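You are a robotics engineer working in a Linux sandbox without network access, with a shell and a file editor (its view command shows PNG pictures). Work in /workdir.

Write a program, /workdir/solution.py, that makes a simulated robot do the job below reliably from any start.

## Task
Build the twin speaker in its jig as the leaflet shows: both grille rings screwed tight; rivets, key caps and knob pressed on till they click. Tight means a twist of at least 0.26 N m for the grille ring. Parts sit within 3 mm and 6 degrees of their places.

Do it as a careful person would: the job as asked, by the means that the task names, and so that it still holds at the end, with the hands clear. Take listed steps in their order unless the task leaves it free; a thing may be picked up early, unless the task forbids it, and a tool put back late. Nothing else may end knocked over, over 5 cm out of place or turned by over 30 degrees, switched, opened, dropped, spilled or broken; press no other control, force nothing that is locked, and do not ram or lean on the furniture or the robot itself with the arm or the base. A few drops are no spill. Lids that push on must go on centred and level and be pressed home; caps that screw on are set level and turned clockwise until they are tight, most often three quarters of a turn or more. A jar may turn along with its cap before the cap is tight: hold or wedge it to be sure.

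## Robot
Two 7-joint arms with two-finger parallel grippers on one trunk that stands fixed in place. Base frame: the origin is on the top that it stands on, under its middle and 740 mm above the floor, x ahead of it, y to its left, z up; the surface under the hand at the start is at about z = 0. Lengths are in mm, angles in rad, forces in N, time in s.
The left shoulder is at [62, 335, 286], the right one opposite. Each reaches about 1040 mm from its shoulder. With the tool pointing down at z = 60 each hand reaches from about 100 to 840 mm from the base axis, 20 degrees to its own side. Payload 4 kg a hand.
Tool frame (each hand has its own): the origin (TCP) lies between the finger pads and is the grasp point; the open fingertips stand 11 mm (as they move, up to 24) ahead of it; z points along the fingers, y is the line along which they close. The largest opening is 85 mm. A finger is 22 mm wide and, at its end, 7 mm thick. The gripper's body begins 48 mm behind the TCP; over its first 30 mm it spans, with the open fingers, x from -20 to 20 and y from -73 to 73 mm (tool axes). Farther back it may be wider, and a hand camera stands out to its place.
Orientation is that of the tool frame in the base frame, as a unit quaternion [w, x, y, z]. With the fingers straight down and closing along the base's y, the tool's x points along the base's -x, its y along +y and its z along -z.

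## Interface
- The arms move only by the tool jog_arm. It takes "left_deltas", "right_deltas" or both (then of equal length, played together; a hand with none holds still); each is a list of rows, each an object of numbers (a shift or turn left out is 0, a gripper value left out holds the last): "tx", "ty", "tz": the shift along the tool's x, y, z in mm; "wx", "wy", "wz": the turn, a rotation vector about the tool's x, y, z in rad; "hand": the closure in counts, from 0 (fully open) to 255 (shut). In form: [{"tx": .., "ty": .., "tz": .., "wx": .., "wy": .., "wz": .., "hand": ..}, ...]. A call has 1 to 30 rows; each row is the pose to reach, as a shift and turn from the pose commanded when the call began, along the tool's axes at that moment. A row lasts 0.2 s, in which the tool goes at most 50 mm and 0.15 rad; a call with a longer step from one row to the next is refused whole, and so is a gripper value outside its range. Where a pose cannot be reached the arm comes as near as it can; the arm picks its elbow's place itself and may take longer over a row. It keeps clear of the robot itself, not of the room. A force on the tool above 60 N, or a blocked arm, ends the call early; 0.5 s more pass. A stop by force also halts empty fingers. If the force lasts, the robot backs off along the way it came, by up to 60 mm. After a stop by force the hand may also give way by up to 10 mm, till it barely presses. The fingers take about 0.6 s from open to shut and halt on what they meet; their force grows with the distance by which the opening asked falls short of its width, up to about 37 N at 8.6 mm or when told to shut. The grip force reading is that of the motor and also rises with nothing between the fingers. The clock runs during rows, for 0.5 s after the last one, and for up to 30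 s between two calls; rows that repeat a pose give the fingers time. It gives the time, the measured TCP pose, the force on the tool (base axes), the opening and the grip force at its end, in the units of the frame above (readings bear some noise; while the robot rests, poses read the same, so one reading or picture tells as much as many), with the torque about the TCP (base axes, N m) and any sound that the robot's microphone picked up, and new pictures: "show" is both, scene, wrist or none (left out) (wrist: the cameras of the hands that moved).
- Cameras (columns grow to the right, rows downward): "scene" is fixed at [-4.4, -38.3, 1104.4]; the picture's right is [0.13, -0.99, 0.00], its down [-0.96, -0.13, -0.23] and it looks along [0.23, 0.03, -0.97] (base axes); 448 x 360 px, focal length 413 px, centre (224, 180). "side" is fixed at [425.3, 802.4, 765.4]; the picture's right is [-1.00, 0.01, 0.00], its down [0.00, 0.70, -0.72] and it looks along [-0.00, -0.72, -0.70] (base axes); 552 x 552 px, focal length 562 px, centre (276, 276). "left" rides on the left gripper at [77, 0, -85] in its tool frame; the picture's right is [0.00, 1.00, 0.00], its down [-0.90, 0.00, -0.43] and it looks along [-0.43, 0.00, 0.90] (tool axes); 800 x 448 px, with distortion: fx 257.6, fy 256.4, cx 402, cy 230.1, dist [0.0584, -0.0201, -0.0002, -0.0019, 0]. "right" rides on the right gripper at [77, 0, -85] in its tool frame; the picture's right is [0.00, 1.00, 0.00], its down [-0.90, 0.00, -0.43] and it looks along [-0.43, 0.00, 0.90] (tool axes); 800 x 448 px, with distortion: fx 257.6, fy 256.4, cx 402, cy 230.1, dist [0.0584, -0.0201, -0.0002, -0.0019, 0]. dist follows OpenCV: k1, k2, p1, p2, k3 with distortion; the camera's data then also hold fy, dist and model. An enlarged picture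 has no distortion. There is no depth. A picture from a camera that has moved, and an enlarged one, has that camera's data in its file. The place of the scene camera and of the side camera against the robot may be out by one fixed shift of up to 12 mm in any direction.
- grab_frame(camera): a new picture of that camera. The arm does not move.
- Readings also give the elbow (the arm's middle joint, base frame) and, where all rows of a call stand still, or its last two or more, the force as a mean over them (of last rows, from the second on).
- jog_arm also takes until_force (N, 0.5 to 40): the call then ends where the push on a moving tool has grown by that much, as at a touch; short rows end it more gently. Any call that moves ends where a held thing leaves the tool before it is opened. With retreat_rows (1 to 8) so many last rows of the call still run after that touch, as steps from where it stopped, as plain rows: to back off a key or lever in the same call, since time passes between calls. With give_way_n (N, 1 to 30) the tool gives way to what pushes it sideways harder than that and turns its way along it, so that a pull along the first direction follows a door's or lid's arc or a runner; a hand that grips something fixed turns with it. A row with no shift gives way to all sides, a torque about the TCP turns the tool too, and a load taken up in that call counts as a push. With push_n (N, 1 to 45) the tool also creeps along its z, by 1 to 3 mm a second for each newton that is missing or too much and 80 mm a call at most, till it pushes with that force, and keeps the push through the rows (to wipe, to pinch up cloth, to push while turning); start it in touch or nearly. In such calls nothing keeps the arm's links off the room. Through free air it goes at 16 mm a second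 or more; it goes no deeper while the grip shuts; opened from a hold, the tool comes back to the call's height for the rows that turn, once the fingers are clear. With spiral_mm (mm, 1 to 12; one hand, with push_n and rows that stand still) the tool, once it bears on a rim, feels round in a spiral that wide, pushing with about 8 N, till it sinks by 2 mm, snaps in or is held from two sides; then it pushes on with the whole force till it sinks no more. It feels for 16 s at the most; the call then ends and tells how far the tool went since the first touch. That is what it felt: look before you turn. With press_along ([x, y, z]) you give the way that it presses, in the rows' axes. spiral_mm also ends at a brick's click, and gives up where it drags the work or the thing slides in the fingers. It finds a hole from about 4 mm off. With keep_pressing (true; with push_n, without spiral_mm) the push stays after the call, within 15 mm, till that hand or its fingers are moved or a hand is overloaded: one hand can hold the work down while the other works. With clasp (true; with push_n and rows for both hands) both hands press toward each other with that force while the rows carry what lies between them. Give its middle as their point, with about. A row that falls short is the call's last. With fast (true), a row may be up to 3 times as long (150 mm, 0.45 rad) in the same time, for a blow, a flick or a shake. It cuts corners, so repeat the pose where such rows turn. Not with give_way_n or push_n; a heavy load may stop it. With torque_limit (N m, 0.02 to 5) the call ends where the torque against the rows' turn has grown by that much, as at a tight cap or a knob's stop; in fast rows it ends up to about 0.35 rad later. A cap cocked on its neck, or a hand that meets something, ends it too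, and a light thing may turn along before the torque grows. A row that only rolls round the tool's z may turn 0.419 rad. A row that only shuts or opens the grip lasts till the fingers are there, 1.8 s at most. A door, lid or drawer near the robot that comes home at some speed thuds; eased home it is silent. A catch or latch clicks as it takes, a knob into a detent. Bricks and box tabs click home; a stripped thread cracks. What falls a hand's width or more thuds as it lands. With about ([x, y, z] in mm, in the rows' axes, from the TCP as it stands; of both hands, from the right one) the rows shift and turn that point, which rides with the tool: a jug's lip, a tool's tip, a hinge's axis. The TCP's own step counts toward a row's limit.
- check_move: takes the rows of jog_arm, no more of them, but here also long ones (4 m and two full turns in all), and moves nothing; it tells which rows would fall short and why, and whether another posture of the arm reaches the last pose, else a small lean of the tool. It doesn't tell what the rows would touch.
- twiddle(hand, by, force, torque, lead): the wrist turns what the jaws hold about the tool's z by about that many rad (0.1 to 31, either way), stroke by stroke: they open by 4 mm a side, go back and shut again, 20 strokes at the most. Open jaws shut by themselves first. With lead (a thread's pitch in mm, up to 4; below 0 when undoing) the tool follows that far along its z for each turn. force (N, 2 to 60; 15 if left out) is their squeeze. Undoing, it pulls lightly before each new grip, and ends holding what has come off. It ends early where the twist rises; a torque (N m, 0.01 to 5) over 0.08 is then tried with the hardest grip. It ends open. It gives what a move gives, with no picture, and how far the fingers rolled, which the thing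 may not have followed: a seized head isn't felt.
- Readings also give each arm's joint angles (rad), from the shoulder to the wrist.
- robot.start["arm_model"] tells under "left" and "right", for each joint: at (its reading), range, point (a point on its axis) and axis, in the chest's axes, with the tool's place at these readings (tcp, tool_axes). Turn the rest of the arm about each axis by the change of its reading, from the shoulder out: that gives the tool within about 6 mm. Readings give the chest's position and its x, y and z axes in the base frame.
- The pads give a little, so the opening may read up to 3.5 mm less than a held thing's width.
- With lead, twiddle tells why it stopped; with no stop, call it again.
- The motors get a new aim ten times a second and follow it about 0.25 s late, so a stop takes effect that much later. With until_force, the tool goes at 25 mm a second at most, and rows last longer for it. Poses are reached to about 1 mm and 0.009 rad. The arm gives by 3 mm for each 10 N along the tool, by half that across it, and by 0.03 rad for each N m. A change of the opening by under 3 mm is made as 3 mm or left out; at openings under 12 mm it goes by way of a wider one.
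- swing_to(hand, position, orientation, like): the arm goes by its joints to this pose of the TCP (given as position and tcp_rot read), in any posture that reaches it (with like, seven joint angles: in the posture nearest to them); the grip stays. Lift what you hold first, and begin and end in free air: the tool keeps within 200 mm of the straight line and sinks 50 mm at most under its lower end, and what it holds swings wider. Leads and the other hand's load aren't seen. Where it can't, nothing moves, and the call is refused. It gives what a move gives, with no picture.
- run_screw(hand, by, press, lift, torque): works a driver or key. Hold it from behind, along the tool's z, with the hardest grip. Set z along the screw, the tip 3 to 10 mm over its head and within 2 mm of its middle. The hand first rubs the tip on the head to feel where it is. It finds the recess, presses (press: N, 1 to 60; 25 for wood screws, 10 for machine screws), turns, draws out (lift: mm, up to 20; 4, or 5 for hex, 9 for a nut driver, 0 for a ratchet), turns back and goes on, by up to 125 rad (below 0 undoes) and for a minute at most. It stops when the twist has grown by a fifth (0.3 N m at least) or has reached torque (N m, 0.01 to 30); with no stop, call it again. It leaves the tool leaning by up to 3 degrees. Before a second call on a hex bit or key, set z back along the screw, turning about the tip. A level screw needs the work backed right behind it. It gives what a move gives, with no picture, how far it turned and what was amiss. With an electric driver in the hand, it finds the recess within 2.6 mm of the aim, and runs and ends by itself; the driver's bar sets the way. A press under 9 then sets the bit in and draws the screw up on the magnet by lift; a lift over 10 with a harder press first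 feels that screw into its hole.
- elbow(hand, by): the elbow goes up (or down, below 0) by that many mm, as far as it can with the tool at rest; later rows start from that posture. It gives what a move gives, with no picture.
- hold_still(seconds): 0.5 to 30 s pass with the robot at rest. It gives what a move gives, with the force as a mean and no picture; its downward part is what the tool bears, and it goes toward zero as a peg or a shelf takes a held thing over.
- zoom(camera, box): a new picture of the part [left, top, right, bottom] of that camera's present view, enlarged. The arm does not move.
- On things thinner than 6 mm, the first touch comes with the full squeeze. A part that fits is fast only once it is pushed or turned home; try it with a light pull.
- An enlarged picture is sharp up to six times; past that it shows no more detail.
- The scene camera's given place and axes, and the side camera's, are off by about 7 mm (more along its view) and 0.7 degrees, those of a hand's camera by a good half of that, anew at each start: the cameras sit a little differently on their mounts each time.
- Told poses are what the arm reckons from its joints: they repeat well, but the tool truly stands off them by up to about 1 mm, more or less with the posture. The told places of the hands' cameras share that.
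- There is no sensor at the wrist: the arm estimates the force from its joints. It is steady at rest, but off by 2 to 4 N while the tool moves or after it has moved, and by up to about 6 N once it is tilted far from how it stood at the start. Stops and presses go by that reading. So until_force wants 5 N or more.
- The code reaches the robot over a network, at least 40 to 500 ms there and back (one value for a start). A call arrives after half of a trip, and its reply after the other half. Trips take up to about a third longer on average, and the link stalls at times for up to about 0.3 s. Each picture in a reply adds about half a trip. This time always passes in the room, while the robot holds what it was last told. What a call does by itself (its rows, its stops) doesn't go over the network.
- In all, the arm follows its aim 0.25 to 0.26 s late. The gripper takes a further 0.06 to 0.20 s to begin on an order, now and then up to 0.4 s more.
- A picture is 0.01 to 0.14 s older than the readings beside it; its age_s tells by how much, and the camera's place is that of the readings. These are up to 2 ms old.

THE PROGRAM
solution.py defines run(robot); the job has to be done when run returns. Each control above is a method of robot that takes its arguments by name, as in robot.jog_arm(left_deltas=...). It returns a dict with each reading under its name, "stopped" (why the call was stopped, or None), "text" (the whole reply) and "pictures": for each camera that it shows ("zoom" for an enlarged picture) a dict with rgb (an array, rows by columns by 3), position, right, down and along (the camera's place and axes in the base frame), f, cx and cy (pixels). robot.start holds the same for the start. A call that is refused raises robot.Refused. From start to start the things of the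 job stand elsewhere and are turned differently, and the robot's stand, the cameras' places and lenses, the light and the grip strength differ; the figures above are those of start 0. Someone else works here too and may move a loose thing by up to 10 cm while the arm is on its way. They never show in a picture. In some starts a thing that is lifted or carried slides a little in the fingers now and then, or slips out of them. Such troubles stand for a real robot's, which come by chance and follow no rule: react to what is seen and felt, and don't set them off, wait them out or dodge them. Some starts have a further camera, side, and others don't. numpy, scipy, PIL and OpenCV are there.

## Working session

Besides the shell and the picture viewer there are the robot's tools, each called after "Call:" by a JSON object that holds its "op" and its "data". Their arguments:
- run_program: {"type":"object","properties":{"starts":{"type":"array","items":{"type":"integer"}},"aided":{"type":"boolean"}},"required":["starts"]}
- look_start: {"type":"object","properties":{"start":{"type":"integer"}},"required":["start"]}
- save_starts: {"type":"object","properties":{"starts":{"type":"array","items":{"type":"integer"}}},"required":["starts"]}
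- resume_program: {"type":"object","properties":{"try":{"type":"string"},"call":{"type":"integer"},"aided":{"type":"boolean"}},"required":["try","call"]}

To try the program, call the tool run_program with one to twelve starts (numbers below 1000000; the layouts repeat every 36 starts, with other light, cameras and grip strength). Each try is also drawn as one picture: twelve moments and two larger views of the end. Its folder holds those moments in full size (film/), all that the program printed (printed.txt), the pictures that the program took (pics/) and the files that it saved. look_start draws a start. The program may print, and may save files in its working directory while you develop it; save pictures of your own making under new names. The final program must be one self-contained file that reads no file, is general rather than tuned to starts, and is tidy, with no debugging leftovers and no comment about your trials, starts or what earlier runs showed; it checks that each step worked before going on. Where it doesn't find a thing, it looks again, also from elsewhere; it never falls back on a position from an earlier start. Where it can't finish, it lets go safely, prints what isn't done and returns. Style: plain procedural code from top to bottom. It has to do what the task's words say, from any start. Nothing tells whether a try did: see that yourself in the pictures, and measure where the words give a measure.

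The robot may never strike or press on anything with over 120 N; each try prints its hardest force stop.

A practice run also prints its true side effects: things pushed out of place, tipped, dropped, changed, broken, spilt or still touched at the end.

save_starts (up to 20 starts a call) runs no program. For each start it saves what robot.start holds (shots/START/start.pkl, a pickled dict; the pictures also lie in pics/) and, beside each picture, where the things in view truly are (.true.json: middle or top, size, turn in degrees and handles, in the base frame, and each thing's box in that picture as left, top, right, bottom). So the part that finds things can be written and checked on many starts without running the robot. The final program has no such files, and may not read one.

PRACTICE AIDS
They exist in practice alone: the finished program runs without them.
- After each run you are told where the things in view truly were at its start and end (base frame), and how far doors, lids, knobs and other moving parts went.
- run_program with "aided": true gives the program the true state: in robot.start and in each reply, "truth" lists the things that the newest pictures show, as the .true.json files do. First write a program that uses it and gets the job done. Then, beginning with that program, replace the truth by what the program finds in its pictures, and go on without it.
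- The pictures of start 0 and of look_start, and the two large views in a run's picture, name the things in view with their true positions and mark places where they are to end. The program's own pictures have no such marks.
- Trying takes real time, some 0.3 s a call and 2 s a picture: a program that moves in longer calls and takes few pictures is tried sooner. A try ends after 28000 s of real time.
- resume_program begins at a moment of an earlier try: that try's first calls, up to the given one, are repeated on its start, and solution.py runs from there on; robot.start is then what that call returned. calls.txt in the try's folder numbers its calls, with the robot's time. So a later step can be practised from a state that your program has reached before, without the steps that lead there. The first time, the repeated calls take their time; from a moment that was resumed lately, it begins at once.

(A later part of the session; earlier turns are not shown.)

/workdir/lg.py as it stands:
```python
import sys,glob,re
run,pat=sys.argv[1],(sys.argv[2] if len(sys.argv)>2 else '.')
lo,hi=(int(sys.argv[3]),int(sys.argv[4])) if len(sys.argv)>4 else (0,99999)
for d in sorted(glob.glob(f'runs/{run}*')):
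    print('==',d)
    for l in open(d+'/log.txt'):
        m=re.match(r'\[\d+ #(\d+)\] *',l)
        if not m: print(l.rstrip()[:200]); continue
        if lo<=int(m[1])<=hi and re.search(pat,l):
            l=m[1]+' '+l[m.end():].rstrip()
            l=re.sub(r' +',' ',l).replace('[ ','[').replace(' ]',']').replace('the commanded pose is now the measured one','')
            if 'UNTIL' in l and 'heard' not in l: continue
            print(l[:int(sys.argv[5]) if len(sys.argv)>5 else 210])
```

```bash
cd /workdir; cat src/h_build.py src/i_job.py; cat sh.py; cat dev2.py
```

```text
# ---------------------------------------------------------------- building in

# Where to aim, along the tool's x and y, in one try after another.
AIMS = [(0, 0), (0, 0), (-1.1, 0), (1.1, 0), (0, 1.1), (0, -1.1), (-2.2, 0), (2.2, 0)]


def built(kind):
    return next(thing for thing in [cell["housing"]] + cell["built"] if thing["kind"] == kind)


def place_of(step):
    return built(step[1])["pose"] @ step[2]


def covering(hand, thing):
    """What may hide a thing that is built in."""
    held = cell["held"][hand]
    carried = [(SHAPES[held["kind"]], tool(hand) @ held["grip"])] if held else []
    return carried + pieces_of(t for t in [cell["housing"]] + cell["built"] if t is not thing)


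def locate(hand, base, near):
    """See afresh, from the hand's present place, where the thing stands that a part goes on. All that is built goes with it."""
    view = look(hand, [near, apply(tool(hand), [60, 0, 40])], 45, covering(hand, base))
    keep(f'base{len(cell["built"])}', view)  #DBG
    pose, found = refine(SHAPES[base["kind"]], base["pose"], [view], [1, 1, 0.7, 0, 0, 0.006], (7, 5, 4, 3, 2, 2), 1200)
    log('locate', base['kind'], round(found, 2), (inverse(base['pose']) @ pose)[:3, 3], round(1e3 * rotvec(inverse(base['pose']) @ pose)[2], 1), pose[:3, 3])  #DBG
    if found > 0.55:
        change = pose @ inverse(base["pose"])
        for thing in [cell["housing"]] + cell["built"]:
            thing["pose"] = change @ thing["pose"]


def lower(hand, step, twin, height):
    """Bring the part down on its place. While it lands too high, lift it, look again and try beside that."""
    cell["heard"] = ""
    for aim in AIMS:
        if not fit_held(hand):
            return False
        locate(hand, built(step[1]), place_of(step)[:3, 3])
        goal = place_of(step) @ twin @ inverse(cell["held"][hand]["grip"]) @ shift(*aim, 0)
        if not move(hand, raised(goal, height - 9), pace=5, until_force=9)["stopped"]:
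            move(hand, raised(goal, -6), pace=1.2, until_force=6)
        log('touch', step[0], aim, (inverse(goal) @ tool(hand))[:3, 3], 1e3 * rotvec(inverse(goal) @ tool(hand))); brief(hand)  #DBG
        if not holding(hand):
            return False
        if tool(hand)[2, 3] - goal[2, 3] < 4 and (step[0] not in PUSH_FITS or press_home(hand)):
            return True
        move(hand, raised(tool(hand), goal[2, 3] + height - tool(hand)[2, 3]), pace=5)
    return False


def press_home(hand):
    """Push harder and harder till the part clicks."""
    for force in (12, 18, 24, 30):
        if "snap" in cell["heard"] or not holding(hand):
            break
        move(hand, cell["aim"][hand], rests=7, push_n=force)
        log('push', force); brief(hand)  #DBG
    return "snap" in cell["heard"]


def seated(hand, thing):
    """Whether a part that has been let go shows in its place, at a first look or at a second from higher up."""
    shape = SHAPES[thing["kind"]]
    for rise in (0, 30):
        if rise:
            move(hand, raised(tool(hand), rise), rests=10)
        view = look(hand, points_of(thing), 12, covering(hand, thing))
        keep(f'seat{len(cell["built"])}', view)  #DBG
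        pose, found = refine(shape, thing["pose"], [view], [1.5, 1.5, 1.2, 0.015, 0.015, 0.02 * bool(LOOKS[thing["kind"]][4])],
                             (12, 9, 6, 4, 3, 2, 2))
        off = np.linalg.norm(apply(pose, shape["points"]) - points_of(thing), axis=1).max()
        log('SEAT', thing['kind'], round(found, 2), round(off, 2), (inverse(thing['pose']) @ pose)[:3, 3], 1e3 * rotvec(inverse(thing['pose']) @ pose))  #DBG
        if found > 0.6 and off < 3.3:
            return True
    return False


def twist(hand, ring, by):
    """Turn a ring on its collar, stroke by stroke. Tells whether the twist rose to the tightening torque."""
    grip = building_grips("grille ring")[0][0]
    move(hand, flat_pose(*ring["pose"][:3, 3], yaw_of(tool(hand) @ inverse(grip))) @ grip, 70, pace=4, until_force=9)
    torque = {"torque": TIGHTENING_TORQUE} if by > 0 else {}
    reading = note(hand, cell["robot"].twiddle(hand=hand, by=by, force=40, lead=THREAD_PITCH * np.sign(by), **torque))
    brief(hand)  #DBG
    set_fingers(hand, 70)
    move(hand, raised(tool(hand), 40), pace=10)
    return "rose to the torque" in reading["text"]


def tighten(hand, ring):
    """Screw a ring tight and see that it went down. One that didn't is undone again."""
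    tight = any(twist(hand, ring, 14.0) for _ in range(3))
    ring["pose"] = raised(ring["pose"], -THREAD_DEPTH)
    if tight and seated(hand, ring):
        return True
    twist(hand, ring, -14.0)
    return False


def build_in(hand, step):
    """Put the held part in its place and make it fast. Tells whether it is."""
    kind, held = step[0], cell["held"][hand]
    cost, pose = placing_pose(hand, kind, place_of(step), inverse(held["grip"]), held["width"])
    twin = inverse(place_of(step)) @ pose @ held["grip"]
    height = {"speaker driver": 35, "grille ring": 28}.get(kind, 25)
    log('place', kind, hand, round(cost, 1))  #DBG
    if kind == "push rivet":
        # Go round the open collars, which a rivet could fall into.
        travel(hand, pose_of(pose[:3, :3], apply(cell["housing"]["pose"], [110, 165 * np.sign(step[2][1, 3]), 105])))
    if not (cost < np.inf and holding(hand) and travel(hand, raised(pose, height)) and lower(hand, step, twin, height)):
        if holding(hand):
            cell["failed"].append(pose)
        return False
    let_go(hand, 6)
    thing = {"kind": kind, "pose": place_of(step)}
    if not (seated(hand, thing) or kind in PUSH_FITS) or kind == "grille ring" and not tighten(hand, thing):
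        lose_track(thing)
        return False
    cell["built"].append(thing)
    return True


# ---------------------------------------------------------------- the job

# Points under each hand's camera (x, y on its own side) and the camera's height, for a first and a second look round.
ROUNDS = [([(330, 330), (600, 330), (560, 60), (330, 60)], 430),
          ([(260, 200), (400, 450), (560, 450), (520, 200), (450, -20), (280, 20)], 380)]


def make_room():
    """The robot's own parts, and the walls along the far and the right edge of the table."""
    if "housing" not in cell:
        return robot_pieces()
    walls = shape_of([block(50, 900, 0, 900, 540, 0), block(900, 50, 0, 900, 0, -800)])
    return robot_pieces() + [(walls, shift(*cell["housing"]["pose"][:2, 3], 0))]


def begin(robot):
    start = robot.start
    cell.clear()
    cell.update(robot=robot, reading=start, mount=dict.fromkeys(HANDS, MOUNT), samples=dict.fromkeys(HANDS, 1),
                held=dict.fromkeys(HANDS), fixed=[], built=[], loose=[], failed=[], heard="", gain={}, table=[(0, -700), (760, 700)])
    cell["shoulder"] = {hand: np.array(start["arm_model"][hand]["point"][0]) * [1, 1, 0] + start["chest position"] for hand in HANDS}
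    cell["in vain"] = []
    cell["lens"] = {hand: dict(start["pictures"][hand], rgb=None) for hand in HANDS}
    cell["aim"] = {hand: tool(hand) for hand in HANDS}
    cell["room"] = make_room()
    for hand in HANDS:
        move(hand, raised(tool(hand), max(345 - tool(hand)[2, 3], 0)))
        swing(hand, rest_pose(hand))


def get_bearings():
    """Find the housing, learn the cameras' places from it, and find all else. Tells whether the housing was found."""
    views = []
    for hand in HANDS:
        for places, height in ROUNDS:
            views += survey_views(hand, places, height)
            cell["gain"][hand] = white_balance([view for view in views if view["hand"] == hand])
            cell["fixed"] = cell["fixed"] or [thing for thing in find_kind("housing", views, cell["room"])[:1] if thing["score"] > 0.3]
            if cell["fixed"]:
                break
        else:
            return False
        housing = cell["housing"] = cell["fixed"][0]
        housing["pose"] = flat_pose(*housing["pose"][:3, 3], wrap(yaw_of(housing["pose"]), np.pi))
        if not calibrate(hand):
            return False
        park(hand)
    for view in views:
        view["pose"] = view["tool"] @ cell["mount"][view["hand"]]
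    [keep(f's{k}', v) for k, v in enumerate(views)]  #DBG
    x, y = housing["pose"][:2, 3]
    cell["table"], cell["room"] = [(0, y - 660), (x + 460, y + 660)], make_room()
    cell["fixed"] += [{"kind": "jig", "pose": housing["pose"]},
                      find_leaflet([view for view in views if view["pose"][0, 3] > 500], housing["pose"])]
    if not sort_out(views):
        survey()
    return True


def survey():
    """Look the whole table over again, and from other places too while a part is missing."""
    views = []
    for places, height in ROUNDS:
        for hand in HANDS:
            park(other(hand))
            views += survey_views(hand, places, height)
        [keep(f'r{len(cell["built"])}_{k}', v) for k, v in enumerate(views)]  #DBG
        if sort_out(views):
            return


def make_sure(thing):
    lose_track(thing)
    find_again(thing["kind"], cell.pop("last seen"), 30)


def seek(kind):
    """Find a part that is missing: round where it was last, all over the table, and on the speaker itself."""
    point = cell.pop("last seen", None)
    if point is not None and find_again(kind, point, 130):
        return
    before = [middle_of(thing) for thing in loose(kind)]
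    survey()
    for thing in loose(kind):
        if all(np.linalg.norm(middle_of(thing) - middle) > 15 for middle in before):
            make_sure(thing)
    for y in (0, 110, -110):
        if missing(kind):
            find_again(kind, apply(cell["housing"]["pose"], y * Y), 110)


def put_away(hand):
    """Put what the hand still holds on a free spot of the table, upright if it can be."""
    if holding(hand):
        held = cell["held"][hand]
        for attitude in (np.eye(4), DOWN @ held["grip"])[held["kind"] == "push rivet":]:
            for spot in islice(places_for(hand, held["kind"], inverse(held["grip"]), held["width"], attitude), 0, 40, 13):
                if set_down(hand, spot) or not holding(hand):
                    return


def attempt(plan, step):
    """Take the part, and either move it or build it in. Tells whether it is built in."""
    hand, goal = plan["hand"], plan["thing"]["pose"] @ plan["grip"]
    if not take(plan):
        cell["failed"].append(goal)
    elif "spot" in plan:
        set_down(hand, plan["spot"])
    elif "hand_over" in plan:
        return hand_over(hand) and build_in(other(hand), step)
    else:
        return build_in(hand, step)
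    return False


def do_step(step):
    """Build one part in. After a mishap, find the part and begin the step again. Tells whether it is done."""
    kind, searches = step[0], 0
    cell["failed"] = []
    for _ in range(14):
        if missing(kind):
            seek(kind)
        for thing in loose(kind):
            if not (standing(thing["pose"]) or "strayed" in thing):
                make_sure(thing)
        plan = plan_for(kind, place_of(step))
        log('PLAN', kind, plan and (plan['hand'], round(plan['cost'], 1), plan['grip'][:3, 2].round(2), plan['opening'], [k for k in ('spot', 'hand_over') if k in plan]))  #DBG
        if plan is None:
            searches += 1
            if searches > 2:
                break
            cell["loose"] = [thing for thing in cell["loose"] if thing["kind"] != kind]
        elif attempt(plan, step):
            checkpoint(len(cell['built']))  #DBG
            return True
        for hand in HANDS:
            put_away(hand)
        if any(map(holding, HANDS)):
            break
    return False


def work_through():
    for step in STEPS[len(cell["built"]):]:
        if not do_step(step):
            return


def run(robot):
    robot = Counted(robot)  #DBG
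    try:
        begin(robot)
        if get_bearings():
            checkpoint(0)  #DBG
            work_through()
    except robot.Refused as refusal:
        print("The robot refused a move:", refusal)
    for hand in HANDS:
        put_away(hand)
        park(hand)
    left = [step[0] for step in STEPS[len(cell["built"]):]]
    print("Not built in: " + ", ".join(left) if left else "The speaker is built.")
    log('END', left)  #DBG
import sys
from dev2 import *
def setup(v):
    cell.clear(); cell.update(v['state']); cell['reading']=v['reading']; cell['room']=make_room(); cell.setdefault('in vain',[]); cell.setdefault('failed',[])
def show(run,names,cols=2,scale=1,over=True,gain=1.0):
    ims=[]
    for n in names:
        v=load(f'runs/{run}/{n}.pkl'); setup(v)
        items=[]
        if over:
            for h in HANDS:
                if cell['held'][h]: items.append((SHAPES[cell['held'][h]['kind']],tool(h)@cell['held'][h]['grip']))
            if over==2: items+=pieces_of([cell['housing']]+cell['built']+[t for t in cell['loose'] if in_picture(v,project(v,middle_of(t)))])
        im=draw(v,items,gain); cv2.putText(im,n,(5,20),0,0.7,(255,255,0),2); ims.append(im)
    montage(ims,cols,scale=scale)
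if __name__=='__main__':
    import glob,os
    run=os.path.basename(glob.glob(f'runs/{sys.argv[1]}*')[0])
    show(run,sys.argv[5:],int(sys.argv[2]),1 if int(sys.argv[2])<3 else 0.66,int(sys.argv[3]),float(sys.argv[4]))
import pickle,glob,sys,time,json
for f in sorted(glob.glob('src/*.py')): exec(compile(open(f).read(),f,'exec'))
np.set_printoptions(precision=2,suppress=True,linewidth=170)
def load(f):
    v=pickle.load(open(f,'rb'))
    v['memo']={}
    if 'rgb' not in v: v['rgb']=cv2.imread(f[:-3]+'png')[...,::-1].copy()
    w=v['reading'][v['hand']+'_width']
    v['covers']=[(shape_of(gripper_solids(w)[-6:]+[block(20,30,-78,-48)]),v['tool'])]
    return v
def draw(view,items,gain=1.0):
    im=np.clip(view['rgb']*float(gain),0,255).astype(np.uint8).copy()
    for shape,pose in items:
        P,N,_=edge_points(shape,pose,view,900)
        if len(P)==0: continue
        uv=project(view,apply(pose,P)); gap,cl=nearest_edges(view,uv,N,2)
        for (u,v),g,c in zip(uv,gap,cl):
            im[int(round(v)),int(round(u))]=(0,255,0) if abs(g)<2 and c>.15 else (255,0,0)
    return im
def montage(ims,cols=2,out='v/a.png',scale=1):
    h=max(i.shape[0] for i in ims); w=max(i.shape[1] for i in ims)
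    M=np.zeros((h*((len(ims)+cols-1)//cols),w*cols,3),np.uint8)
    for k,i in enumerate(ims): M[(k//cols)*h:(k//cols)*h+i.shape[0],(k%cols)*w:(k%cols)*w+i.shape[1]]=i
    if scale!=1: M=cv2.resize(M,None,fx=scale,fy=scale,interpolation=cv2.INTER_AREA)
    cv2.imwrite(out,M[...,::-1])
def truth(s):
    seen={}
    for f in glob.glob(f'shots/{s%36}/pics/*.true.json'):
        for t in json.load(open(f))['things']: seen[(t['name'],tuple(t['centre']))]=t
    return list(seen.values())
def log(*a): print(*a)
def survey_views(s,run='012'):
    m,H=pickle.load(open(f'cal{s}.pkl','rb'))
    vs=[load(f) for f in sorted(glob.glob(f'runs/{run}_start{s}/s_*.pkl'))]
    for v in vs: v['pose']=v['tool']@m[v['hand']]
    return vs,H
YAWFIX={'battery pack':90,'felt pad':90,'amplifier board':90,'front panel':-90}
def truepose(t): return flat_pose(t['centre'][0],t['centre'][1],0,np.radians(t['yaw']+YAWFIX.get(t['name'],0)))
class FakeRobot: pass
def offline(s):
    r=FakeRobot(); r.start=pickle.load(open(f'shots/{s%36}/start.pkl','rb'))
    cell.clear()
    cell.update(robot=r, reading=r.start, mount=dict.fromkeys(HANDS, MOUNT), samples=dict.fromkeys(HANDS, 1), held=dict.fromkeys(HANDS), fixed=[], built=[], loose=[], failed=[]); cell['in vain']=[]
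    cell['shoulder']={h:np.array([60,330*SIDE[h],286.]) for h in HANDS}; cell['room']=robot_pieces()
COUNT={'felt pad':2,'grille ring':2,'speaker driver':2,'push rivet':4}
```

```bash
cd /workdir; python3 lg.py 022_start39 . 560 700 170 | head -90
```

```text
== runs/022_start39
563 held 0.95 [0.84 -0.02 -0.35] [0. 0. 0.]
564 locate amplifier board 0.71 [-0.36 0.11 0.15] -0.1 [260.12 -10.46 35.54]
566 touch yellow key cap (0, 0) [0.06 -0.18 0.36] [3.04 1.11 -4.48]
566 right [243.9, -28.3, 84.1] F [-1.6, 0.2, 0.3] T [-0.04, -0.41, 0.12] w 12.7 42.6
567 >> jog_arm ['heard: snap'] {'heard': 'snap'}
567 push 12
567 right [244.5, -28.4, 82.9] F [-2.4, 0.1, 11.2] T [-0.41, -0.34, 0.13] w 12.7 42.5
570 SEAT yellow key cap 1.0 1.2 [0.12 1.17 -0.13] [-0.76 0.29 0.]
570 checkpoint 16
570 PLAN knob ('right', 9.5, array([0.26, 0.15, -0.96]), 33.9, ['spot'])
574 look1 knob 0.73 [-0.02 -0.88 0.] 0.0
576 look2 knob 0.88 [-0.01 0.09 0.62] [266.35 -415.21 0.62]
578 right [275.5, -417.2, 29.0] F [-0.4, -0.3, -0.6] T [-0.01, -0.06, -0.03] w 22.0 42.7
585 held 0.74 [0.15 0.09 -0.4] [0. 0. 0.]
587 set down [400. 64.54 0.] [-0.44 0.07 -0.36]
589 PLAN knob ('right', 11.8, array([-0., 0., -1.]), 33.9, [])
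594 look1 knob 0.65 [0.08 0.4 0.] 0.0
594 find again knob [400. 64.54 25.] 130
602 strays [([400.0, 65.0, 8.0], 0.1, 0.86), ([320.0, 58.0, 12.0], 2.25, 0.59), ([320.0, 63.0, 9.0], 2.06, 0.67), ([494.0, 135.0, 33.0], 1.6, 0.69), ([320.0, -19.0, 9.0],
609 strays [([400.0, 65.0, 8.0], 3.12, 0.78), ([403.0, 69.0, 8.0], 0.39, 0.38)]
609 PLAN knob ('left', 3.3, array([0., 0., 1.]), 33.9, ['hand_over'])
613 look1 knob 0.76 [-0.76 -0.04 -1.82] 0.01
615 look2 knob 0.7 [-0.06 -0.01 1.64] [399.56 65.11 15.96]
617 left [399.9, 64.5, 33.1] F [-0.8, -1.2, 1.7] T [0.27, -0.07, 0.11] w 21.3 42.6
624 held 0.81 [1.22 0.22 -1.45] [0. 0. 0.]
631 right [399.9, -20.4, 125.5] F [2.1, 2.3, 3.8] T [-0.62, -0.27, 0.2] w 20.7 42.7
637 place knob right 6.9
643 held 0.78 [0.6 0.33 -2.63] [0. 0. 0.]
644 locate amplifier board 0.88 [0.08 -0.27 0.01] 0.0 [260.21 -10.72 35.54]
646 touch knob (0, 0) [0.13 -0.24 -9.67] [-2.83 1.8 -2.38]
646 right [272.4, -10.3, 98.3] F [-0.4, 2.2, -0.8] T [-0.39, 0.13, 0.06] w 20.3 42.3
648 held 0.78 [0.69 0.32 -2.74] [0. 0. 0.]
649 locate amplifier board 0.51 [-0.03 -0.69 0.1] -0.1 [260.19 -11.41 35.64]
651 touch knob (0, 0) [0.46 -0.35 -9.7] [3.19 -4.18 1.61]
651 right [272.7, -10.2, 98.3] F [-0.5, 0.7, -0.3] T [-0.19, 0.14, 0.15] w 20.3 42.5
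653 held 0.78 [0.66 0.32 -2.71] [0. 0. 0.]
654 locate amplifier board 0.51 [-0.03 -0.49 0.07] 0.1 [260.19 -11.21 35.61]
656 touch knob (-1.1, 0) [0.65 -0.35 -9.39] [5.19 -4.17 1.61]
656 right [271.8, -10.2, 98.0] F [-1.2, -0.4, 1.4] T [0.06, -0.14, 0.16] w 20.3 42.5
658 held 0.76 [0.21 0.44 -2.16] [0. 0. 0.]
659 locate amplifier board 0.46 [0.03 -0.7 0.07] 0.0 [260.25 -11.43 35.61]
661 touch knob (1.1, 0) [-0.02 -0.81 -9.33] [3.15 7.82 3.63]
661 right [273.5, -9.6, 98.1] F [-0.6, 0.7, 0.2] T [-0.29, 0.05, 0.15] w 20.3 42.3
663 held 0.83 [0.6 0.33 -2.64] [0. 0. 0.]
664 locate amplifier board 0.51 [0.03 -0.29 0.04] 0.2 [260.25 -11.02 35.58]
666 touch knob (0, 1.1) [-0.18 -0.34 -9.27] [-2.81 -4.19 -6.39]
666 right [272.1, -11.3, 97.9] F [-0.7, 1.1, 0.7] T [-0.1, 0.03, 0.3] w 20.3 43.3
668 held 0.78 [0.42 0.4 -2.43] [-0. -0. -0.]
669 locate amplifier board 0.43 [-0. -0.33 0.06] -0.1 [260.21 -11.06 35.6]
671 touch knob (0, -1.1) [0.26 -0.47 -9.42] [-2.81 -2.2 1.61]
671 right [272.6, -8.9, 98.1] F [-0.6, 1.2, 0.9] T [-0.19, 0.05, 0.24] w 20.3 42.5
673 held 0.76 [0.54 0.38 -2.57] [-0. -0. -0.]
674 locate amplifier board 0.59 [0. -0.4 0.07] 0.0 [260.22 -11.12 35.61]
676 touch knob (-2.2, 0) [0.39 -0.2 -9.39] [7.18 -0.17 1.66]
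676 right [270.5, -10.7, 98.1] F [-0.7, 1.3, 1.3] T [-0.24, -0.21, 0.05] w 20.3 42.7
678 held 0.77 [0.54 0.38 -2.57] [-0. -0. -0.]
679 locate amplifier board 0.38 [-0. 0.22 -0.] 0.5 [260.21 -10.9 35.6]
681 touch knob (2.2, 0) [-0.01 -0.17 -9.39] [-8.83 1.78 -4.34]
681 right [274.5, -10.7, 98.1] F [-1.9, 2.0, 0.8] T [-0.12, -0.16, 0.05] w 20.3 42.6
686 held 0.73 [0.74 0.36 -2.81] [0. 0. 0.]
688 set down [400. 63.88 0.] [-0.37 0.23 -2.26]
690 PLAN knob ('left', 12.0, array([-0., 0., -1.]), 33.9, [])
695 look1 knob 0.43 [-0.3 0.9 0.] 0.0
695 find again knob [400. 63.88 25.] 130
```

```bash
cd /workdir; python3 lg.py 022 'look1|look2|find again|LOST|no grasp|no way' | grep -v 'look[12] [a-z ]* 0\.[89]\|look[12] [a-z ]* 1.0' | cut -c1-150
```

```text
== runs/022_start39
95 look2 felt pad 0.53 [0.17 -0.11 0.65] [93.7 141.6 0.65]
358 REFUSED swing_to it found no way there; nothing moved
360 REFUSED swing_to it found no way there; nothing moved
362 REFUSED swing_to it found no way there; nothing moved
364 REFUSED swing_to it found no way there; nothing moved
574 look1 knob 0.73 [-0.02 -0.88 0.] 0.0
594 look1 knob 0.65 [0.08 0.4 0.] 0.0
594 find again knob [400. 64.54 25.] 130
613 look1 knob 0.76 [-0.76 -0.04 -1.82] 0.01
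615 look2 knob 0.7 [-0.06 -0.01 1.64] [399.56 65.11 15.96]
695 look1 knob 0.43 [-0.3 0.9 0.] 0.0
695 find again knob [400. 63.88 25.] 130
732 find again knob [401.35 65.2 25.] 30
== runs/022_start51
93 look2 felt pad 0.19 [-0. -0.01 -0.24] [349.64 264.12 -0.26]
93 find again felt pad [349.64 264.12 25.] 130
175 LOST front panel
175 find again front panel [478.93 317.91 25.] 130
295 look2 push rivet 0.38 [0.01 0. 0.15] [470.98 -146.74 23.15]
295 find again push rivet [470.97 -146.75 25.] 130
419 REFUSED swing_to it found no way there; nothing moved
544 LOST white key cap
544 find again white key cap [431.57 -55.21 25.] 130
577 look1 white key cap 0.53 [-2.9 0.97 -0.05] 0.0
579 look2 white key cap 0.45 [-0.07 0.03 -0.35] [300.42 -98.73 6.09]
582 no grasp [0.13 -0.29 1.14]
588 look1 white key cap 0.58 [-2.66 -0.09 0.07] 0.0
590 look2 white key cap 0.54 [-0.1 0.07 -0.2] [297.66 -98.76 6.12]
593 no grasp [-0.04 0.08 0.96]
599 look1 white key cap 0.57 [-2.35 -0.28 0.02] 0.0
601 look2 white key cap 0.66 [0.1 0.14 -0.38] [295.41 -98.9 5.81]
604 no grasp [-0.03 0.53 0.99]
610 look1 white key cap 0.61 [-2.01 -0.05 0.14] 0.0
612 look2 white key cap 0.77 [-0.26 0.13 -0.4] [293.14 -98.81 5.7]
615 no grasp [0.24 0.1 1.44]
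621 look1 white key cap 0.59 [-2.91 -0.04 0.11] 0.0
623 look2 white key cap 0.67 [0.1 0.12 -0.28] [290.33 -98.74 5.63]
626 no grasp [0.22 0.41 1.56]
632 look1 white key cap 0.73 [-3.35 -0.61 0.19] 0.0
634 look2 white key cap 0.65 [-0.31 0.12 -0.26] [286.66 -99.23 5.63]
637 no grasp [0.29 0.47 1.53]
643 look1 white key cap 0.67 [3.01 0.38 0.04] 0.0
645 look2 white key cap 0.65 [-0.1 0.11 -0.23] [289.57 -98.75 5.47]
648 no grasp [0.42 0.17 1.94]
654 look1 white key cap 0.55 [-1.79 0.05 0.07] 0.0
656 look2 white key cap 0.65 [-0.07 0.14 -0.36] [287.7 -98.56 5.25]
659 no grasp [0.33 0.13 1.93]
665 look1 white key cap 0.56 [3.08 -0.05 -0.03] 0.0
667 look2 white key cap 0.63 [-0.02 0.14 -0.4] [290.77 -98.47 4.94]
670 no grasp [0.75 -0.03 2.11]
676 look1 white key cap 0.69 [-1.1 0.08 0.03] 0.0
678 look2 white key cap 0.69 [-0.03 -0.02 0.04] [289.63 -98.4 5.18]
681 no grasp [0.5 -0.1 1.92]
687 look1 white key cap 0.71 [-2.52 -0.2 -0.09] 0.0
692 no grasp [0.48 0.15 2.35]
698 look1 white key cap 0.55 [0.13 -1.83 -0.08] 0.0
700 look2 white key cap 0.37 [0.28 0.06 0.04] [287.49 -100.3 4.89]
700 find again white key cap [287.18 -94.43 25.] 130
719 look1 white key cap 0.5 [-1.56 -0.88 -0.12] 0.0
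721 look2 white key cap 0.3 [0.45 -0.35 1.02] [246.64 -99.83 6.8]
== runs/022_start53
158 find again push rivet [393.2 228.66 25.] 30
180 no grasp [0.21 0.48 -0.]
190 no grasp [0.18 0.32 0.08]
195 look1 push rivet 0.25 [-1.68 -2.86 0.03] 0.0
195 find again push rivet [390.83 225.41 25.] 130
217 no grasp [-0.19 -0.46 1.65]
227 no grasp [0.1 -0.28 1.91]
232 look1 push rivet 0.67 [-2.99 -3.07 -0.23] 0.01
237 no grasp [0.33 0.42 0.42]
247 no grasp [-0.11 0.58 0.73]
257 no grasp [0.21 0.04 2.97]
262 look1 push rivet 0.54 [0.08 -0.88 -0.11] 0.0
264 look2 push rivet 0.5 [0.11 0.28 1.88] [382.11 214.03 8.81]
267 no grasp [0.16 -0.33 0.41]
272 look1 push rivet 0.55 [0.13 -0.89 0.01] 0.01
274 look2 push rivet 0.48 [-0.07 -0.19 -0.8] [382.17 212.95 7.31]
277 no grasp [0.51 0.26 0.03]
283 look1 push rivet 0.35 [-0.77 -2.89 -0.] 0.0
283 find again push rivet [387.33 202.69 25.] 130
615 look2 yellow key cap 0.5 [-0.05 -0.02 -0.11] [199.31 162.49 -0.11]
633 look1 knob 0.71 [-0.29 -1.03 0.] 0.0
== runs/022_start54
181 find again push rivet [291.23 134.75 25.] 30
213 find again push rivet [450. 64.84 25.] 130
== runs/022_start58
160 look2 front panel 0.72 [0.01 0.02 -0.12] [442.16 474.71 -0.12]
180 look2 push rivet 0.2 [-0. 0.02 -0.23] [324.02 -75.78 22.77]
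180 find again push rivet [324.03 -75.8 25.] 130
225 find again push rivet [324.1 -75.46 25.] 30
316 find again push rivet [400. 165.13 25.] 130
446 look2 speaker driver 0.76 [-0.08 -0.06 -0.09] [107.59 114.83 -0.09]
== runs/022_start65
68 look2 felt pad 0.69 [-0.07 -0.07 -0.24] [245.66 283. -0.24]
297 look1 push rivet 0.5 [-0.62 -0.99 0.] 0.0
297 find again push rivet [390.41 -104.79 25.] 130
327 find again push rivet [450. 65.23 25.] 130
384 look2 speaker driver 0.07 [-0.01 0. -0.28] [375.1 -395.6 -0.28]
384 find again speaker driver [375.11 -395.6 25.] 130
422 look2 speaker driver 0.75 [-0.02 0. -0.48] [597.87 -293.18 -0.48]
550 look1 knob 0.71 [0.05 0.03 0.] 0.0
571 look2 knob 0.74 [-0.05 -0. 0.42] [451.44 64.85 0.42]
== runs/022_start76
112 LOST battery pack
112 find again battery pack [120.68 153.85 25.] 130
140 look2 battery pack 0.08 [0.04 -0.04 0.13] [135.6 154.77 0.13]
140 find again battery pack [135.56 154.81 25.] 130
266 find again push rivet [393.43 -37.14 25.] 30
375 REFUSED swing_to it found no way there; nothing moved
411 look1 push rivet 0.48 [-0.9 -0.76 0.] 0.0
411 find again push rivet [231.05 50.3 25.] 130
429 look1 push rivet 0.56 [0.06 -0.19 -0.37] 0.0
431 look2 push rivet 0.48 [-0.16 0.01 0.64] [216.7 43.18 1.28]
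442 find again push rivet [450. 114.83 25.] 130
682 look1 knob 0.64 [-0.55 -0.07 0.] 0.0
682 find again knob [422.01 -224.08 25.] 130
699 look1 knob 0.57 [0.57 -0.37 -0.33] 0.02
701 look2 knob 0.78 [-0.36 0.02 0.15] [422.1 -224.17 16.14]
778 look1 knob 0.42 [0.54 -0.31 0.] 0.0
778 find again knob [450. 115.52 25.] 130
== runs/022_start78
144 look2 amplifier board 0.43 [-0.01 0.01 0.22] [490.84 210.21 0.22]
176 find again push rivet [224.78 164.66 25.] 30
358 look2 speaker driver 0.03 [-0.05 0.03 -0.2] [224.74 -180.51 -0.2]
358 find again speaker driver [224.78 -180.54 25.] 130
525 look1 knob 0.76 [-0.17 0.09 0.] 0.0
```

```bash
cd /workdir; python3 lg.py 022_start51 . 88 115 200; python3 lg.py 022_start58 . 175 240 200; python3 lg.py 022_start65 'strays|find|look' 380 410 200;  python3 lg.py 022_start78 'strays|find|look' 140 150 200; python3 lg.py 022_start78 'strays|find|look' 355 380 200; python3 lg.py 022_start76 'strays|find|look' 130 165 200
```

```text
== runs/022_start51
91 look1 felt pad 1.0 [-0.36 -1.03 0.] 0.01
93 look2 felt pad 0.19 [-0. -0.01 -0.24] [349.64 264.12 -0.26]
93 find again felt pad [349.64 264.12 25.] 130
100 strays [([443.0, 260.0, 7.0], 0.02, 0.98)]
105 strays [([443.0, 260.0, 9.0], 0.05, 0.98)]
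105 PLAN felt pad ('left', 13.9, array([0., 0., -1.]), 58, [])
110 look1 felt pad 1.0 [0.9 0.5 0.] 0.01
112 look2 felt pad 0.95 [0. -0.01 0.29] [443.23 260.32 0.29]
114 left [443.7, 260.1, 29.6] F [-0.9, 1.5, 4.4] T [0.01, -0.08, 0.03] w 28.8 21.6
115 place felt pad left 8.7
== runs/022_start58
178 look1 push rivet 0.97 [-0.28 0.07 0.] 0.0
180 look2 push rivet 0.2 [-0. 0.02 -0.23] [324.02 -75.78 22.77]
180 find again push rivet [324.03 -75.8 25.] 130
187 strays [([268.0, 33.0, 47.0], 0.0, 0.0), ([278.0, 26.0, 56.0], 1.07, 0.72), ([242.0, 26.0, 41.0], 0.52, 0.0)]
194 strays [([269.0, 21.0, 62.0], 1.21, 0.31), ([274.0, 21.0, 62.0], 1.68, 0.32), ([273.0, 27.0, 62.0], 1.59, 0.24), ([277.0, 28.0, 48.0], 0.85, 0.05), ([274.0, 34.0, 32.0], 1.05, 0.0)]
201 strays [([271.0, 34.0, 46.0], 0.52, 0.0), ([262.0, 26.0, 73.0], 1.15, 0.32), ([262.0, 32.0, 60.0], 0.91, 0.42), ([262.0, 39.0, 46.0], 0.52, 0.0), ([261.0, 32.0, 73.0], 1.18, 0.28)]
208 strays [([247.0, 25.0, 46.0], 1.05, 0.0), ([250.0, 24.0, 61.0], 2.79, 0.38), ([250.0, 23.0, 68.0], 1.62, 0.28), ([245.0, 29.0, 38.0], 1.05, 0.0), ([250.0, 27.0, 30.0], 1.05, 0.0)]
225 survey [('rack', [400.0, 5.0, 8.0], 0.98), ('grille ring', [323.0, -274.0, 10.0], 1.0), ('grille ring', [92.0, -61.0, 10.0], 0.97), ('speaker driver', [109.0, 115.0, 17.0], 0.89), ('speaker driver
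225 find again push rivet [324.1 -75.46 25.] 30
232 strays [([324.0, -76.0, 12.0], 3.13, 0.78), ([326.0, -82.0, 2.0], 1.3, 0.39), ([317.0, -76.0, 4.0], 1.44, 0.34)]
239 strays [([323.0, -76.0, 12.0], 3.13, 0.82), ([317.0, -76.0, 5.0], 1.45, 0.34), ([324.0, -71.0, 6.0], 1.16, 0.39)]
239 PLAN push rivet ('right', 3.5, array([-0., -0., 1.]), 18, ['hand_over'])
== runs/022_start65
382 look1 speaker driver 1.0 [-0.45 -0.62 0.] 0.0
384 look2 speaker driver 0.07 [-0.01 0. -0.28] [375.1 -395.6 -0.28]
384 find again speaker driver [375.11 -395.6 25.] 130
391 strays [([438.0, -389.0, 16.0], 0.03, 0.95)]
398 strays [([437.0, -389.0, 16.0], 0.01, 0.97)]
401 look1 speaker driver 1.0 [-0.26 -0.31 0.] 0.0
403 look2 speaker driver 1.0 [0.01 0. -0.66] [437.12 -389.02 -0.66]
== runs/022_start78
142 look1 amplifier board 0.98 [-0.96 0.68 0.] 0.0
144 look2 amplifier board 0.43 [-0.01 0.01 0.22] [490.84 210.21 0.22]
== runs/022_start78
356 look1 speaker driver 0.93 [-0.56 0.3 0.] 0.0
358 look2 speaker driver 0.03 [-0.05 0.03 -0.2] [224.74 -180.51 -0.2]
358 find again speaker driver [224.78 -180.54 25.] 130
365 strays [([187.0, -101.0, 16.0], 0.01, 0.98)]
372 strays [([187.0, -101.0, 17.0], 0.02, 0.98)]
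375 look1 speaker driver 1.0 [-0.47 0.49 0.] 0.0
377 look2 speaker driver 0.96 [-0.12 0. -0.61] [186.85 -100.81 -0.61]
== runs/022_start76
132 strays [([135.0, 155.0, 10.0], 0.0, 0.99)]
138 look1 battery pack 1.0 [0.15 0.19 0.] 0.0
140 look2 battery pack 0.08 [0.04 -0.04 0.13] [135.6 154.77 0.13]
140 find again battery pack [135.56 154.81 25.] 130
150 strays [([153.0, 225.0, 10.0], 0.05, 1.0), ([155.0, 229.0, 9.0], 0.08, 0.79), ([162.0, 206.0, 10.0], 0.08, 0.37), ([146.0, 207.0, 9.0], 0.09, 0.39)]
```

```bash
cd /workdir; ls runs/022_start39/ | tr '\n' ' '; python3 sh.py 022_start39 2 2 1.0 take16a take16b take16a_2 take16a_3 take16b_2 take16a_4
```

```text
base0.pkl base0.png base1.pkl base1.png base10.pkl base10.png base11.pkl base11.png base12.pkl base12.png base13.pkl base13.png base14.pkl base14.png base15.pkl base15.png base16.pkl base16.png base16_10.pkl base16_10.png base16_11.pkl base16_11.png base16_2.pkl base16_2.png base16_3.pkl base16_3.png base16_4.pkl base16_4.png base16_5.pkl base16_5.png base16_6.pkl base16_6.png base16_7.pkl base16_7.png base16_8.pkl base16_8.png base16_9.pkl base16_9.png base2.pkl base2.png base3.pkl base3.png base4.pkl base4.png base5.pkl base5.png base6.pkl base6.png base7.pkl base7.png base8.pkl base8.png base9.pkl base9.png calls.txt cp_0.pkl cp_1.pkl cp_10.pkl cp_11.pkl cp_12.pkl cp_13.pkl cp_14.pkl cp_15.pkl cp_16.pkl cp_17.pkl cp_2.pkl cp_3.pkl cp_4.pkl cp_5.pkl cp_6.pkl cp_7.pkl cp_8.pkl cp_9.pkl f16_0.pkl f16_0.png f16_0_2.pkl f16_0_2.png f16_0_3.pkl f16_0_3.png f16_0_4.pkl f16_0_4.png f16_0_5.pkl f16_0_5.png f16_0_6.pkl f16_0_6.png f16_1.pkl f16_1.png f16_1_2.pkl f16_1_2.png f16_1_3.pkl f16_1_3.png f16_1_4.pkl f16_1_4.png f16_1_5.pkl f16_1_5.png f16_1_6.pkl f16_1_6.png f16_2.pkl f16_2.png f16_2_2.pkl f16_2_2.png f16_2_3.pkl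 f16_2_3.png f16_2_4.pkl f16_2_4.png f16_2_5.pkl f16_2_5.png f16_2_6.pkl f16_2_6.png film film.png held0.pkl held0.png held0_2.pkl held0_2.png held1.pkl held1.png held10.pkl held10.png held11.pkl held11.png held12.pkl held12.png held13.pkl held13.png held14.pkl held14.png held15.pkl held15.png held15_2.pkl held15_2.png held16.pkl held16.png held16_10.pkl held16_10.png held16_11.pkl held16_11.png held16_12.pkl held16_12.png held16_13.pkl held16_13.png held16_14.pkl held16_14.png held16_15.pkl held16_15.png held16_2.pkl held16_2.png held16_3.pkl held16_3.png held16_4.pkl held16_4.png held16_5.pkl held16_5.png held16_6.pkl held16_6.png held16_7.pkl held16_7.png held16_8.pkl held16_8.png held16_9.pkl held16_9.png held1_2.pkl held1_2.png held2.pkl held2.png held3.pkl held3.png held3_2.pkl held3_2.png held4.pkl held4.png held5.pkl held5.png held5_2.pkl held5_2.png held6.pkl held6.png held6_2.pkl held6_2.png held7.pkl held7.png held7_2.pkl held7_2.png held8.pkl held8.png held8_2.pkl held8_2.png held9.pkl held9.png log.txt pics printed.txt r16_0.pkl r16_0.png r16_1.pkl r16_1.png r16_2.pkl r16_2.png r16_3.pkl r16_3.png r16_4.pkl r16_4.png r16_5.pkl r16_5.png r16_6.pkl r16_6.png r16_7.pkl r16_7.png s0.pkl s0.png s1.pkl s1.png s2.pkl s2.png s3.pkl s3.png s4.pkl s4.png s5.pkl s5.png s6.pkl s6.png s7.pkl s7.png seat0.pkl seat0.png seat1.pkl seat1.png seat10.pkl seat10.png seat11.pkl seat11.png seat11_2.pkl seat11_2.png seat12.pkl seat12.png seat12_2.pkl seat12_2.png seat13.pkl seat13.png seat14.pkl seat14.png seat15.pkl seat15.png seat16.pkl seat16.png seat2.pkl seat2.png seat3.pkl seat3.png seat4.pkl seat4.png seat5.pkl seat5.png seat6.pkl seat6.png seat7.pkl seat7.png seat8.pkl seat8.png seat9.pkl seat9.png solution.py take0a.pkl take0a.png take0a_2.pkl take0a_2.png take0a_3.pkl take0a_3.png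 take0b.pkl take0b.png take0b_2.pkl take0b_2.png take10a.pkl take10a.png take10b.pkl take10b.png take11a.pkl take11a.png take11b.pkl take11b.png take12a.pkl take12a.png take12b.pkl take12b.png take13a.pkl take13a.png take13b.pkl take13b.png take14a.pkl take14a.png take14b.pkl take14b.png take15a.pkl take15a.png take15a_2.pkl take15a_2.png take15b.pkl take15b.png take15b_2.pkl take15b_2.png take16a.pkl take16a.png take16a_2.pkl take16a_2.png take16a_3.pkl take16a_3.png take16a_4.pkl take16a_4.png take16a_5.pkl take16a_5.png take16b.pkl take16b.png take16b_2.pkl take16b_2.png take16b_3.pkl take16b_3.png take1a.pkl take1a.png take1a_2.pkl take1a_2.png take1a_3.pkl take1a_3.png take1b.pkl take1b.png take1b_2.pkl take1b_2.png take2a.pkl take2a.png take2b.pkl take2b.png take3a.pkl take3a.png take3a_2.pkl take3a_2.png take3b.pkl take3b.png take3b_2.pkl take3b_2.png take4a.pkl take4a.png take4b.pkl take4b.png take5a.pkl take5a.png take5b.pkl take5b.png take6a.pkl take6a.png take6b.pkl take6b.png take7a.pkl take7a.png take7b.pkl take7b.png take8a.pkl take8a.png take8b.pkl take8b.png take9a.pkl take9a.png take9b.pkl take9b.png 
```

View /workdir/v/a.png

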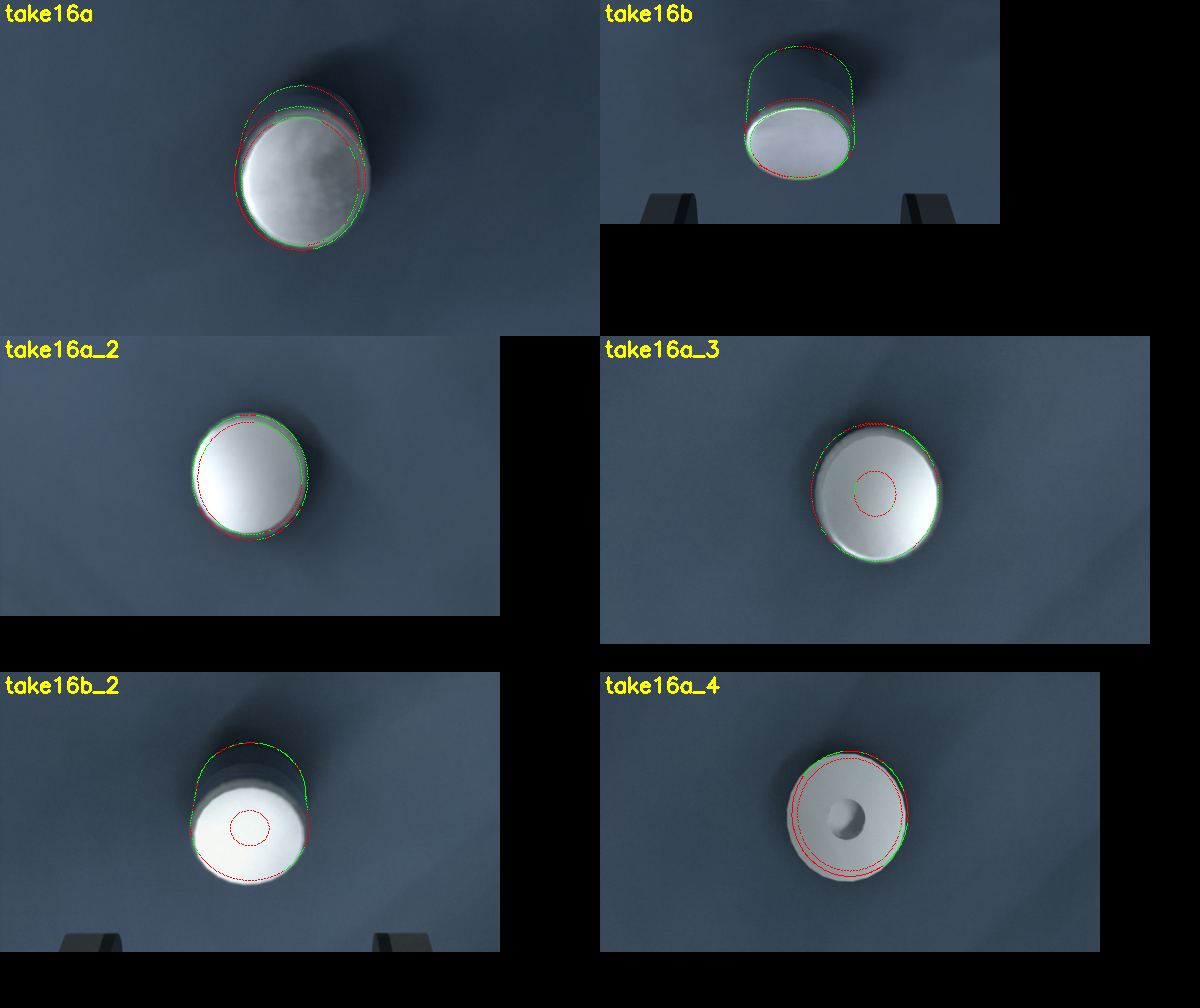

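```bash
cd /workdir; python3 lg.py 022_start53 . 155 330 190
```

```text
== runs/022_start53
155 touch front panel (0, 0) [0.1 0.48 0.15] [0.08 3.42 0.95]
155 left [310.0, 24.3, 74.3] F [0.5, 1.6, 1.5] T [-0.08, 0.14, 0.05] w 48.5 30.7
158 SEAT front panel 0.84 0.84 [0.27 -0.51 0.38] [1.1 0.58 -1.17]
158 checkpoint 5
158 find again push rivet [393.2 228.66 25.] 30
165 strays [([392.0, 229.0, 8.0], 1.61, 0.93), ([399.0, 228.0, 5.0], 1.09, 0.42), ([392.0, 231.0, 13.0], 0.97, 0.44), ([392.0, 221.0, 7.0], 1.51, 0.48)]
172 strays [([392.0, 229.0, 8.0], 1.6, 0.93), ([398.0, 220.0, 4.0], 1.06, 0.49), ([401.0, 227.0, 8.0], 1.68, 0.38), ([391.0, 223.0, 15.0], 1.57, 0.36), ([389.0, 234.0, 14.0], 1.98, 0.23)]
172 PLAN push rivet ('left', 16.6, array([0.97, -0.26, 0.]), 18, ['hand_over'])
175 look1 push rivet 0.91 [0.26 -0.23 -1.15] 0.01
177 look2 push rivet 0.92 [-0.05 -0.06 -0.26] [385.58 237.39 6.92]
179 left [391.0, 239.9, 31.9] F [-0.4, 2.5, 8.5] T [-0.38, 0.22, 0.1] w 0.0 23.3
180 no grasp [0.21 0.48 -0.]
181 PLAN push rivet ('left', 33.6, array([0.92, -0.25, 0.32]), 18, ['hand_over'])
185 look1 push rivet 0.92 [-1.51 -3.05 -0.65] 0.0
187 look2 push rivet 0.91 [-0.08 0.29 0.85] [383.99 234.64 7.68]
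189 left [384.5, 242.7, 29.0] F [0.2, 1.9, -0.8] T [-0.21, 0.28, 0.15] w 0.0 25.0
190 no grasp [0.18 0.32 0.08]
191 PLAN push rivet ('left', 49.0, array([0.97, -0.26, 0.]), 18, ['hand_over'])
195 look1 push rivet 0.25 [-1.68 -2.86 0.03] 0.0
195 find again push rivet [390.83 225.41 25.] 130
202 strays [([391.0, 210.0, 8.0], 1.66, 0.87), ([395.0, 204.0, 6.0], 0.69, 0.71), ([393.0, 205.0, 12.0], 2.78, 0.6), ([393.0, 211.0, 15.0], 2.28, 0.54), ([300.0, 156.0, 44.0], 1.05, 0.0)]
209 strays [([391.0, 210.0, 8.0], 1.59, 0.86), ([396.0, 201.0, 5.0], 1.19, 0.49), ([389.0, 205.0, 12.0], 1.5, 0.35), ([385.0, 218.0, 3.0], 0.98, 0.32), ([391.0, 213.0, 15.0], 1.59, 0.36)]
209 PLAN push rivet ('left', 16.9, array([0.97, -0.26, 0.]), 18, ['hand_over'])
212 look1 push rivet 0.9 [0.37 -0.12 -0.68] 0.02
214 look2 push rivet 0.9 [-0.19 -0.19 -0.73] [385.8 220. 6.66]
216 left [392.0, 223.1, 32.3] F [-2.3, 3.1, 10.8] T [-0.17, -0.16, 0.09] w 0.0 20.9
217 no grasp [-0.19 -0.46 1.65]
218 PLAN push rivet ('left', 35.4, array([0.97, -0.26, 0.]), 18, ['hand_over'])
222 look1 push rivet 0.91 [-0.1 -1.98 -0.21] 0.01
224 look2 push rivet 0.95 [0.09 0.08 0.39] [385.79 218.1 7.41]
226 left [392.3, 221.1, 32.4] F [-0.8, 3.6, 10.4] T [-0.32, -0.01, 0.14] w 0.0 20.7
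227 no grasp [0.1 -0.28 1.91]
228 PLAN push rivet ('left', 50.0, array([0.97, -0.26, 0.]), 18, ['hand_over'])
232 look1 push rivet 0.67 [-2.99 -3.07 -0.23] 0.01
234 look2 push rivet 0.91 [-0.88 -0.44 0.] [381.92 214.59 7.11]
236 left [384.7, 215.6, 29.6] F [-2.4, 0.2, 3.2] T [-0.36, 0.31, 0.12] w 13.3 30.8
237 no grasp [0.33 0.42 0.42]
238 PLAN push rivet ('left', 65.6, array([0.97, -0.26, 0.]), 18, ['hand_over'])
242 look1 push rivet 0.86 [0.07 -0.34 -0.46] 0.0
244 look2 push rivet 0.89 [-0.04 -0.06 -0.3] [381.96 214.19 6.45]
246 left [385.1, 215.5, 29.9] F [-3.6, 0.7, 4.9] T [-0.23, 0.12, 0.13] w 12.6 30.5
247 no grasp [-0.11 0.58 0.73]
248 PLAN push rivet ('left', 104.3, array([0.97, -0.26, 0.]), 12, ['hand_over'])
252 look1 push rivet 0.86 [0.04 0.41 -0.] 0.0
254 look2 push rivet 0.87 [-0.08 0.04 0.49] [381.92 214.63 7.24]
256 left [388.2, 217.9, 32.3] F [0.2, 4.3, 9.3] T [-0.24, -0.13, 0.0] w 0.0 20.4
257 no grasp [0.21 0.04 2.97]
258 PLAN push rivet ('left', 96.3, array([0.97, -0.26, 0.]), 18, ['hand_over'])
262 look1 push rivet 0.54 [0.08 -0.88 -0.11] 0.0
264 look2 push rivet 0.5 [0.11 0.28 1.88] [382.11 214.03 8.81]
266 left [385.6, 215.3, 30.0] F [-3.3, -0.2, 2.2] T [-0.18, 0.32, 0.27] w 11.5 30.1
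267 no grasp [0.16 -0.33 0.41]
268 PLAN push rivet ('left', 107.2, array([0.97, -0.26, 0.]), 18, ['hand_over'])
272 look1 push rivet 0.55 [0.13 -0.89 0.01] 0.01
274 look2 push rivet 0.48 [-0.07 -0.19 -0.8] [382.17 212.95 7.31]
276 left [388.0, 217.4, 31.4] F [-1.0, 4.9, 6.6] T [0.07, 0.0, 0.04] w 0.0 21.0
277 no grasp [0.51 0.26 0.03]
278 PLAN push rivet ('left', 123.7, array([0.97, -0.26, 0.]), 18, ['hand_over'])
283 look1 push rivet 0.35 [-0.77 -2.89 -0.] 0.0
283 find again push rivet [387.33 202.69 25.] 130
290 strays [([386.0, 197.0, 7.0], 1.58, 0.79), ([386.0, 197.0, 7.0], 1.59, 0.79), ([388.0, 192.0, 12.0], 0.55, 0.59), ([308.0, 142.0, 49.0], 1.42, 0.0), ([292.0, 157.0, 41.0], 0.52, 0.0)]
297 strays [([386.0, 197.0, 8.0], 1.6, 0.79), ([389.0, 194.0, 14.0], 2.81, 0.4), ([390.0, 187.0, 6.0], 1.32, 0.55), ([383.0, 191.0, 10.0], 1.51, 0.35), ([379.0, 201.0, 3.0], 1.58, 0.32)]
297 PLAN push rivet ('left', 107.5, array([0.97, -0.26, 0.]), 18, ['hand_over'])
301 look1 push rivet 0.81 [0.49 -0.44 -0.62] 0.01
303 look2 push rivet 0.9 [-0.2 -0.15 -0.74] [382.35 207.27 6.58]
305 left [389.3, 209.7, 30.5] F [1.9, 3.7, 4.6] T [-0.15, -0.01, 0.21] w 5.5 29.0
309 held 1.0 [-1.67 1.22 0.24] [-1.66 -29.83 -5.19]
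316 right [452.1, 73.3, 127.6] F [2.2, -3.2, 4.2] T [-0.55, 0.01, 0.14] w 13.7 31.0
319 place push rivet right 10.9
326 held 0.89 [-0.69 0.5 1.03] [-2.46 21.04 -1.11]
327 locate housing 0.97 [0.52 -0.4 0.44] 0.2 [310.25 90.69 0.01]
329 touch push rivet (0, 0) [-0.51 -0.17 -11.11] [-2.46 -1.38 0.25]
329 right [346.5, 191.4, 91.8] F [1.7, -0.5, 2.8] T [0.01, 0.21, -0.13] w 13.7 31.0
```

```bash
cd /workdir; python3 sh.py 022_start53 2 2 1.6 take5a take5b take5b_2 take5b_4 take5b_6 f5_0
```

```text
(no output)
```

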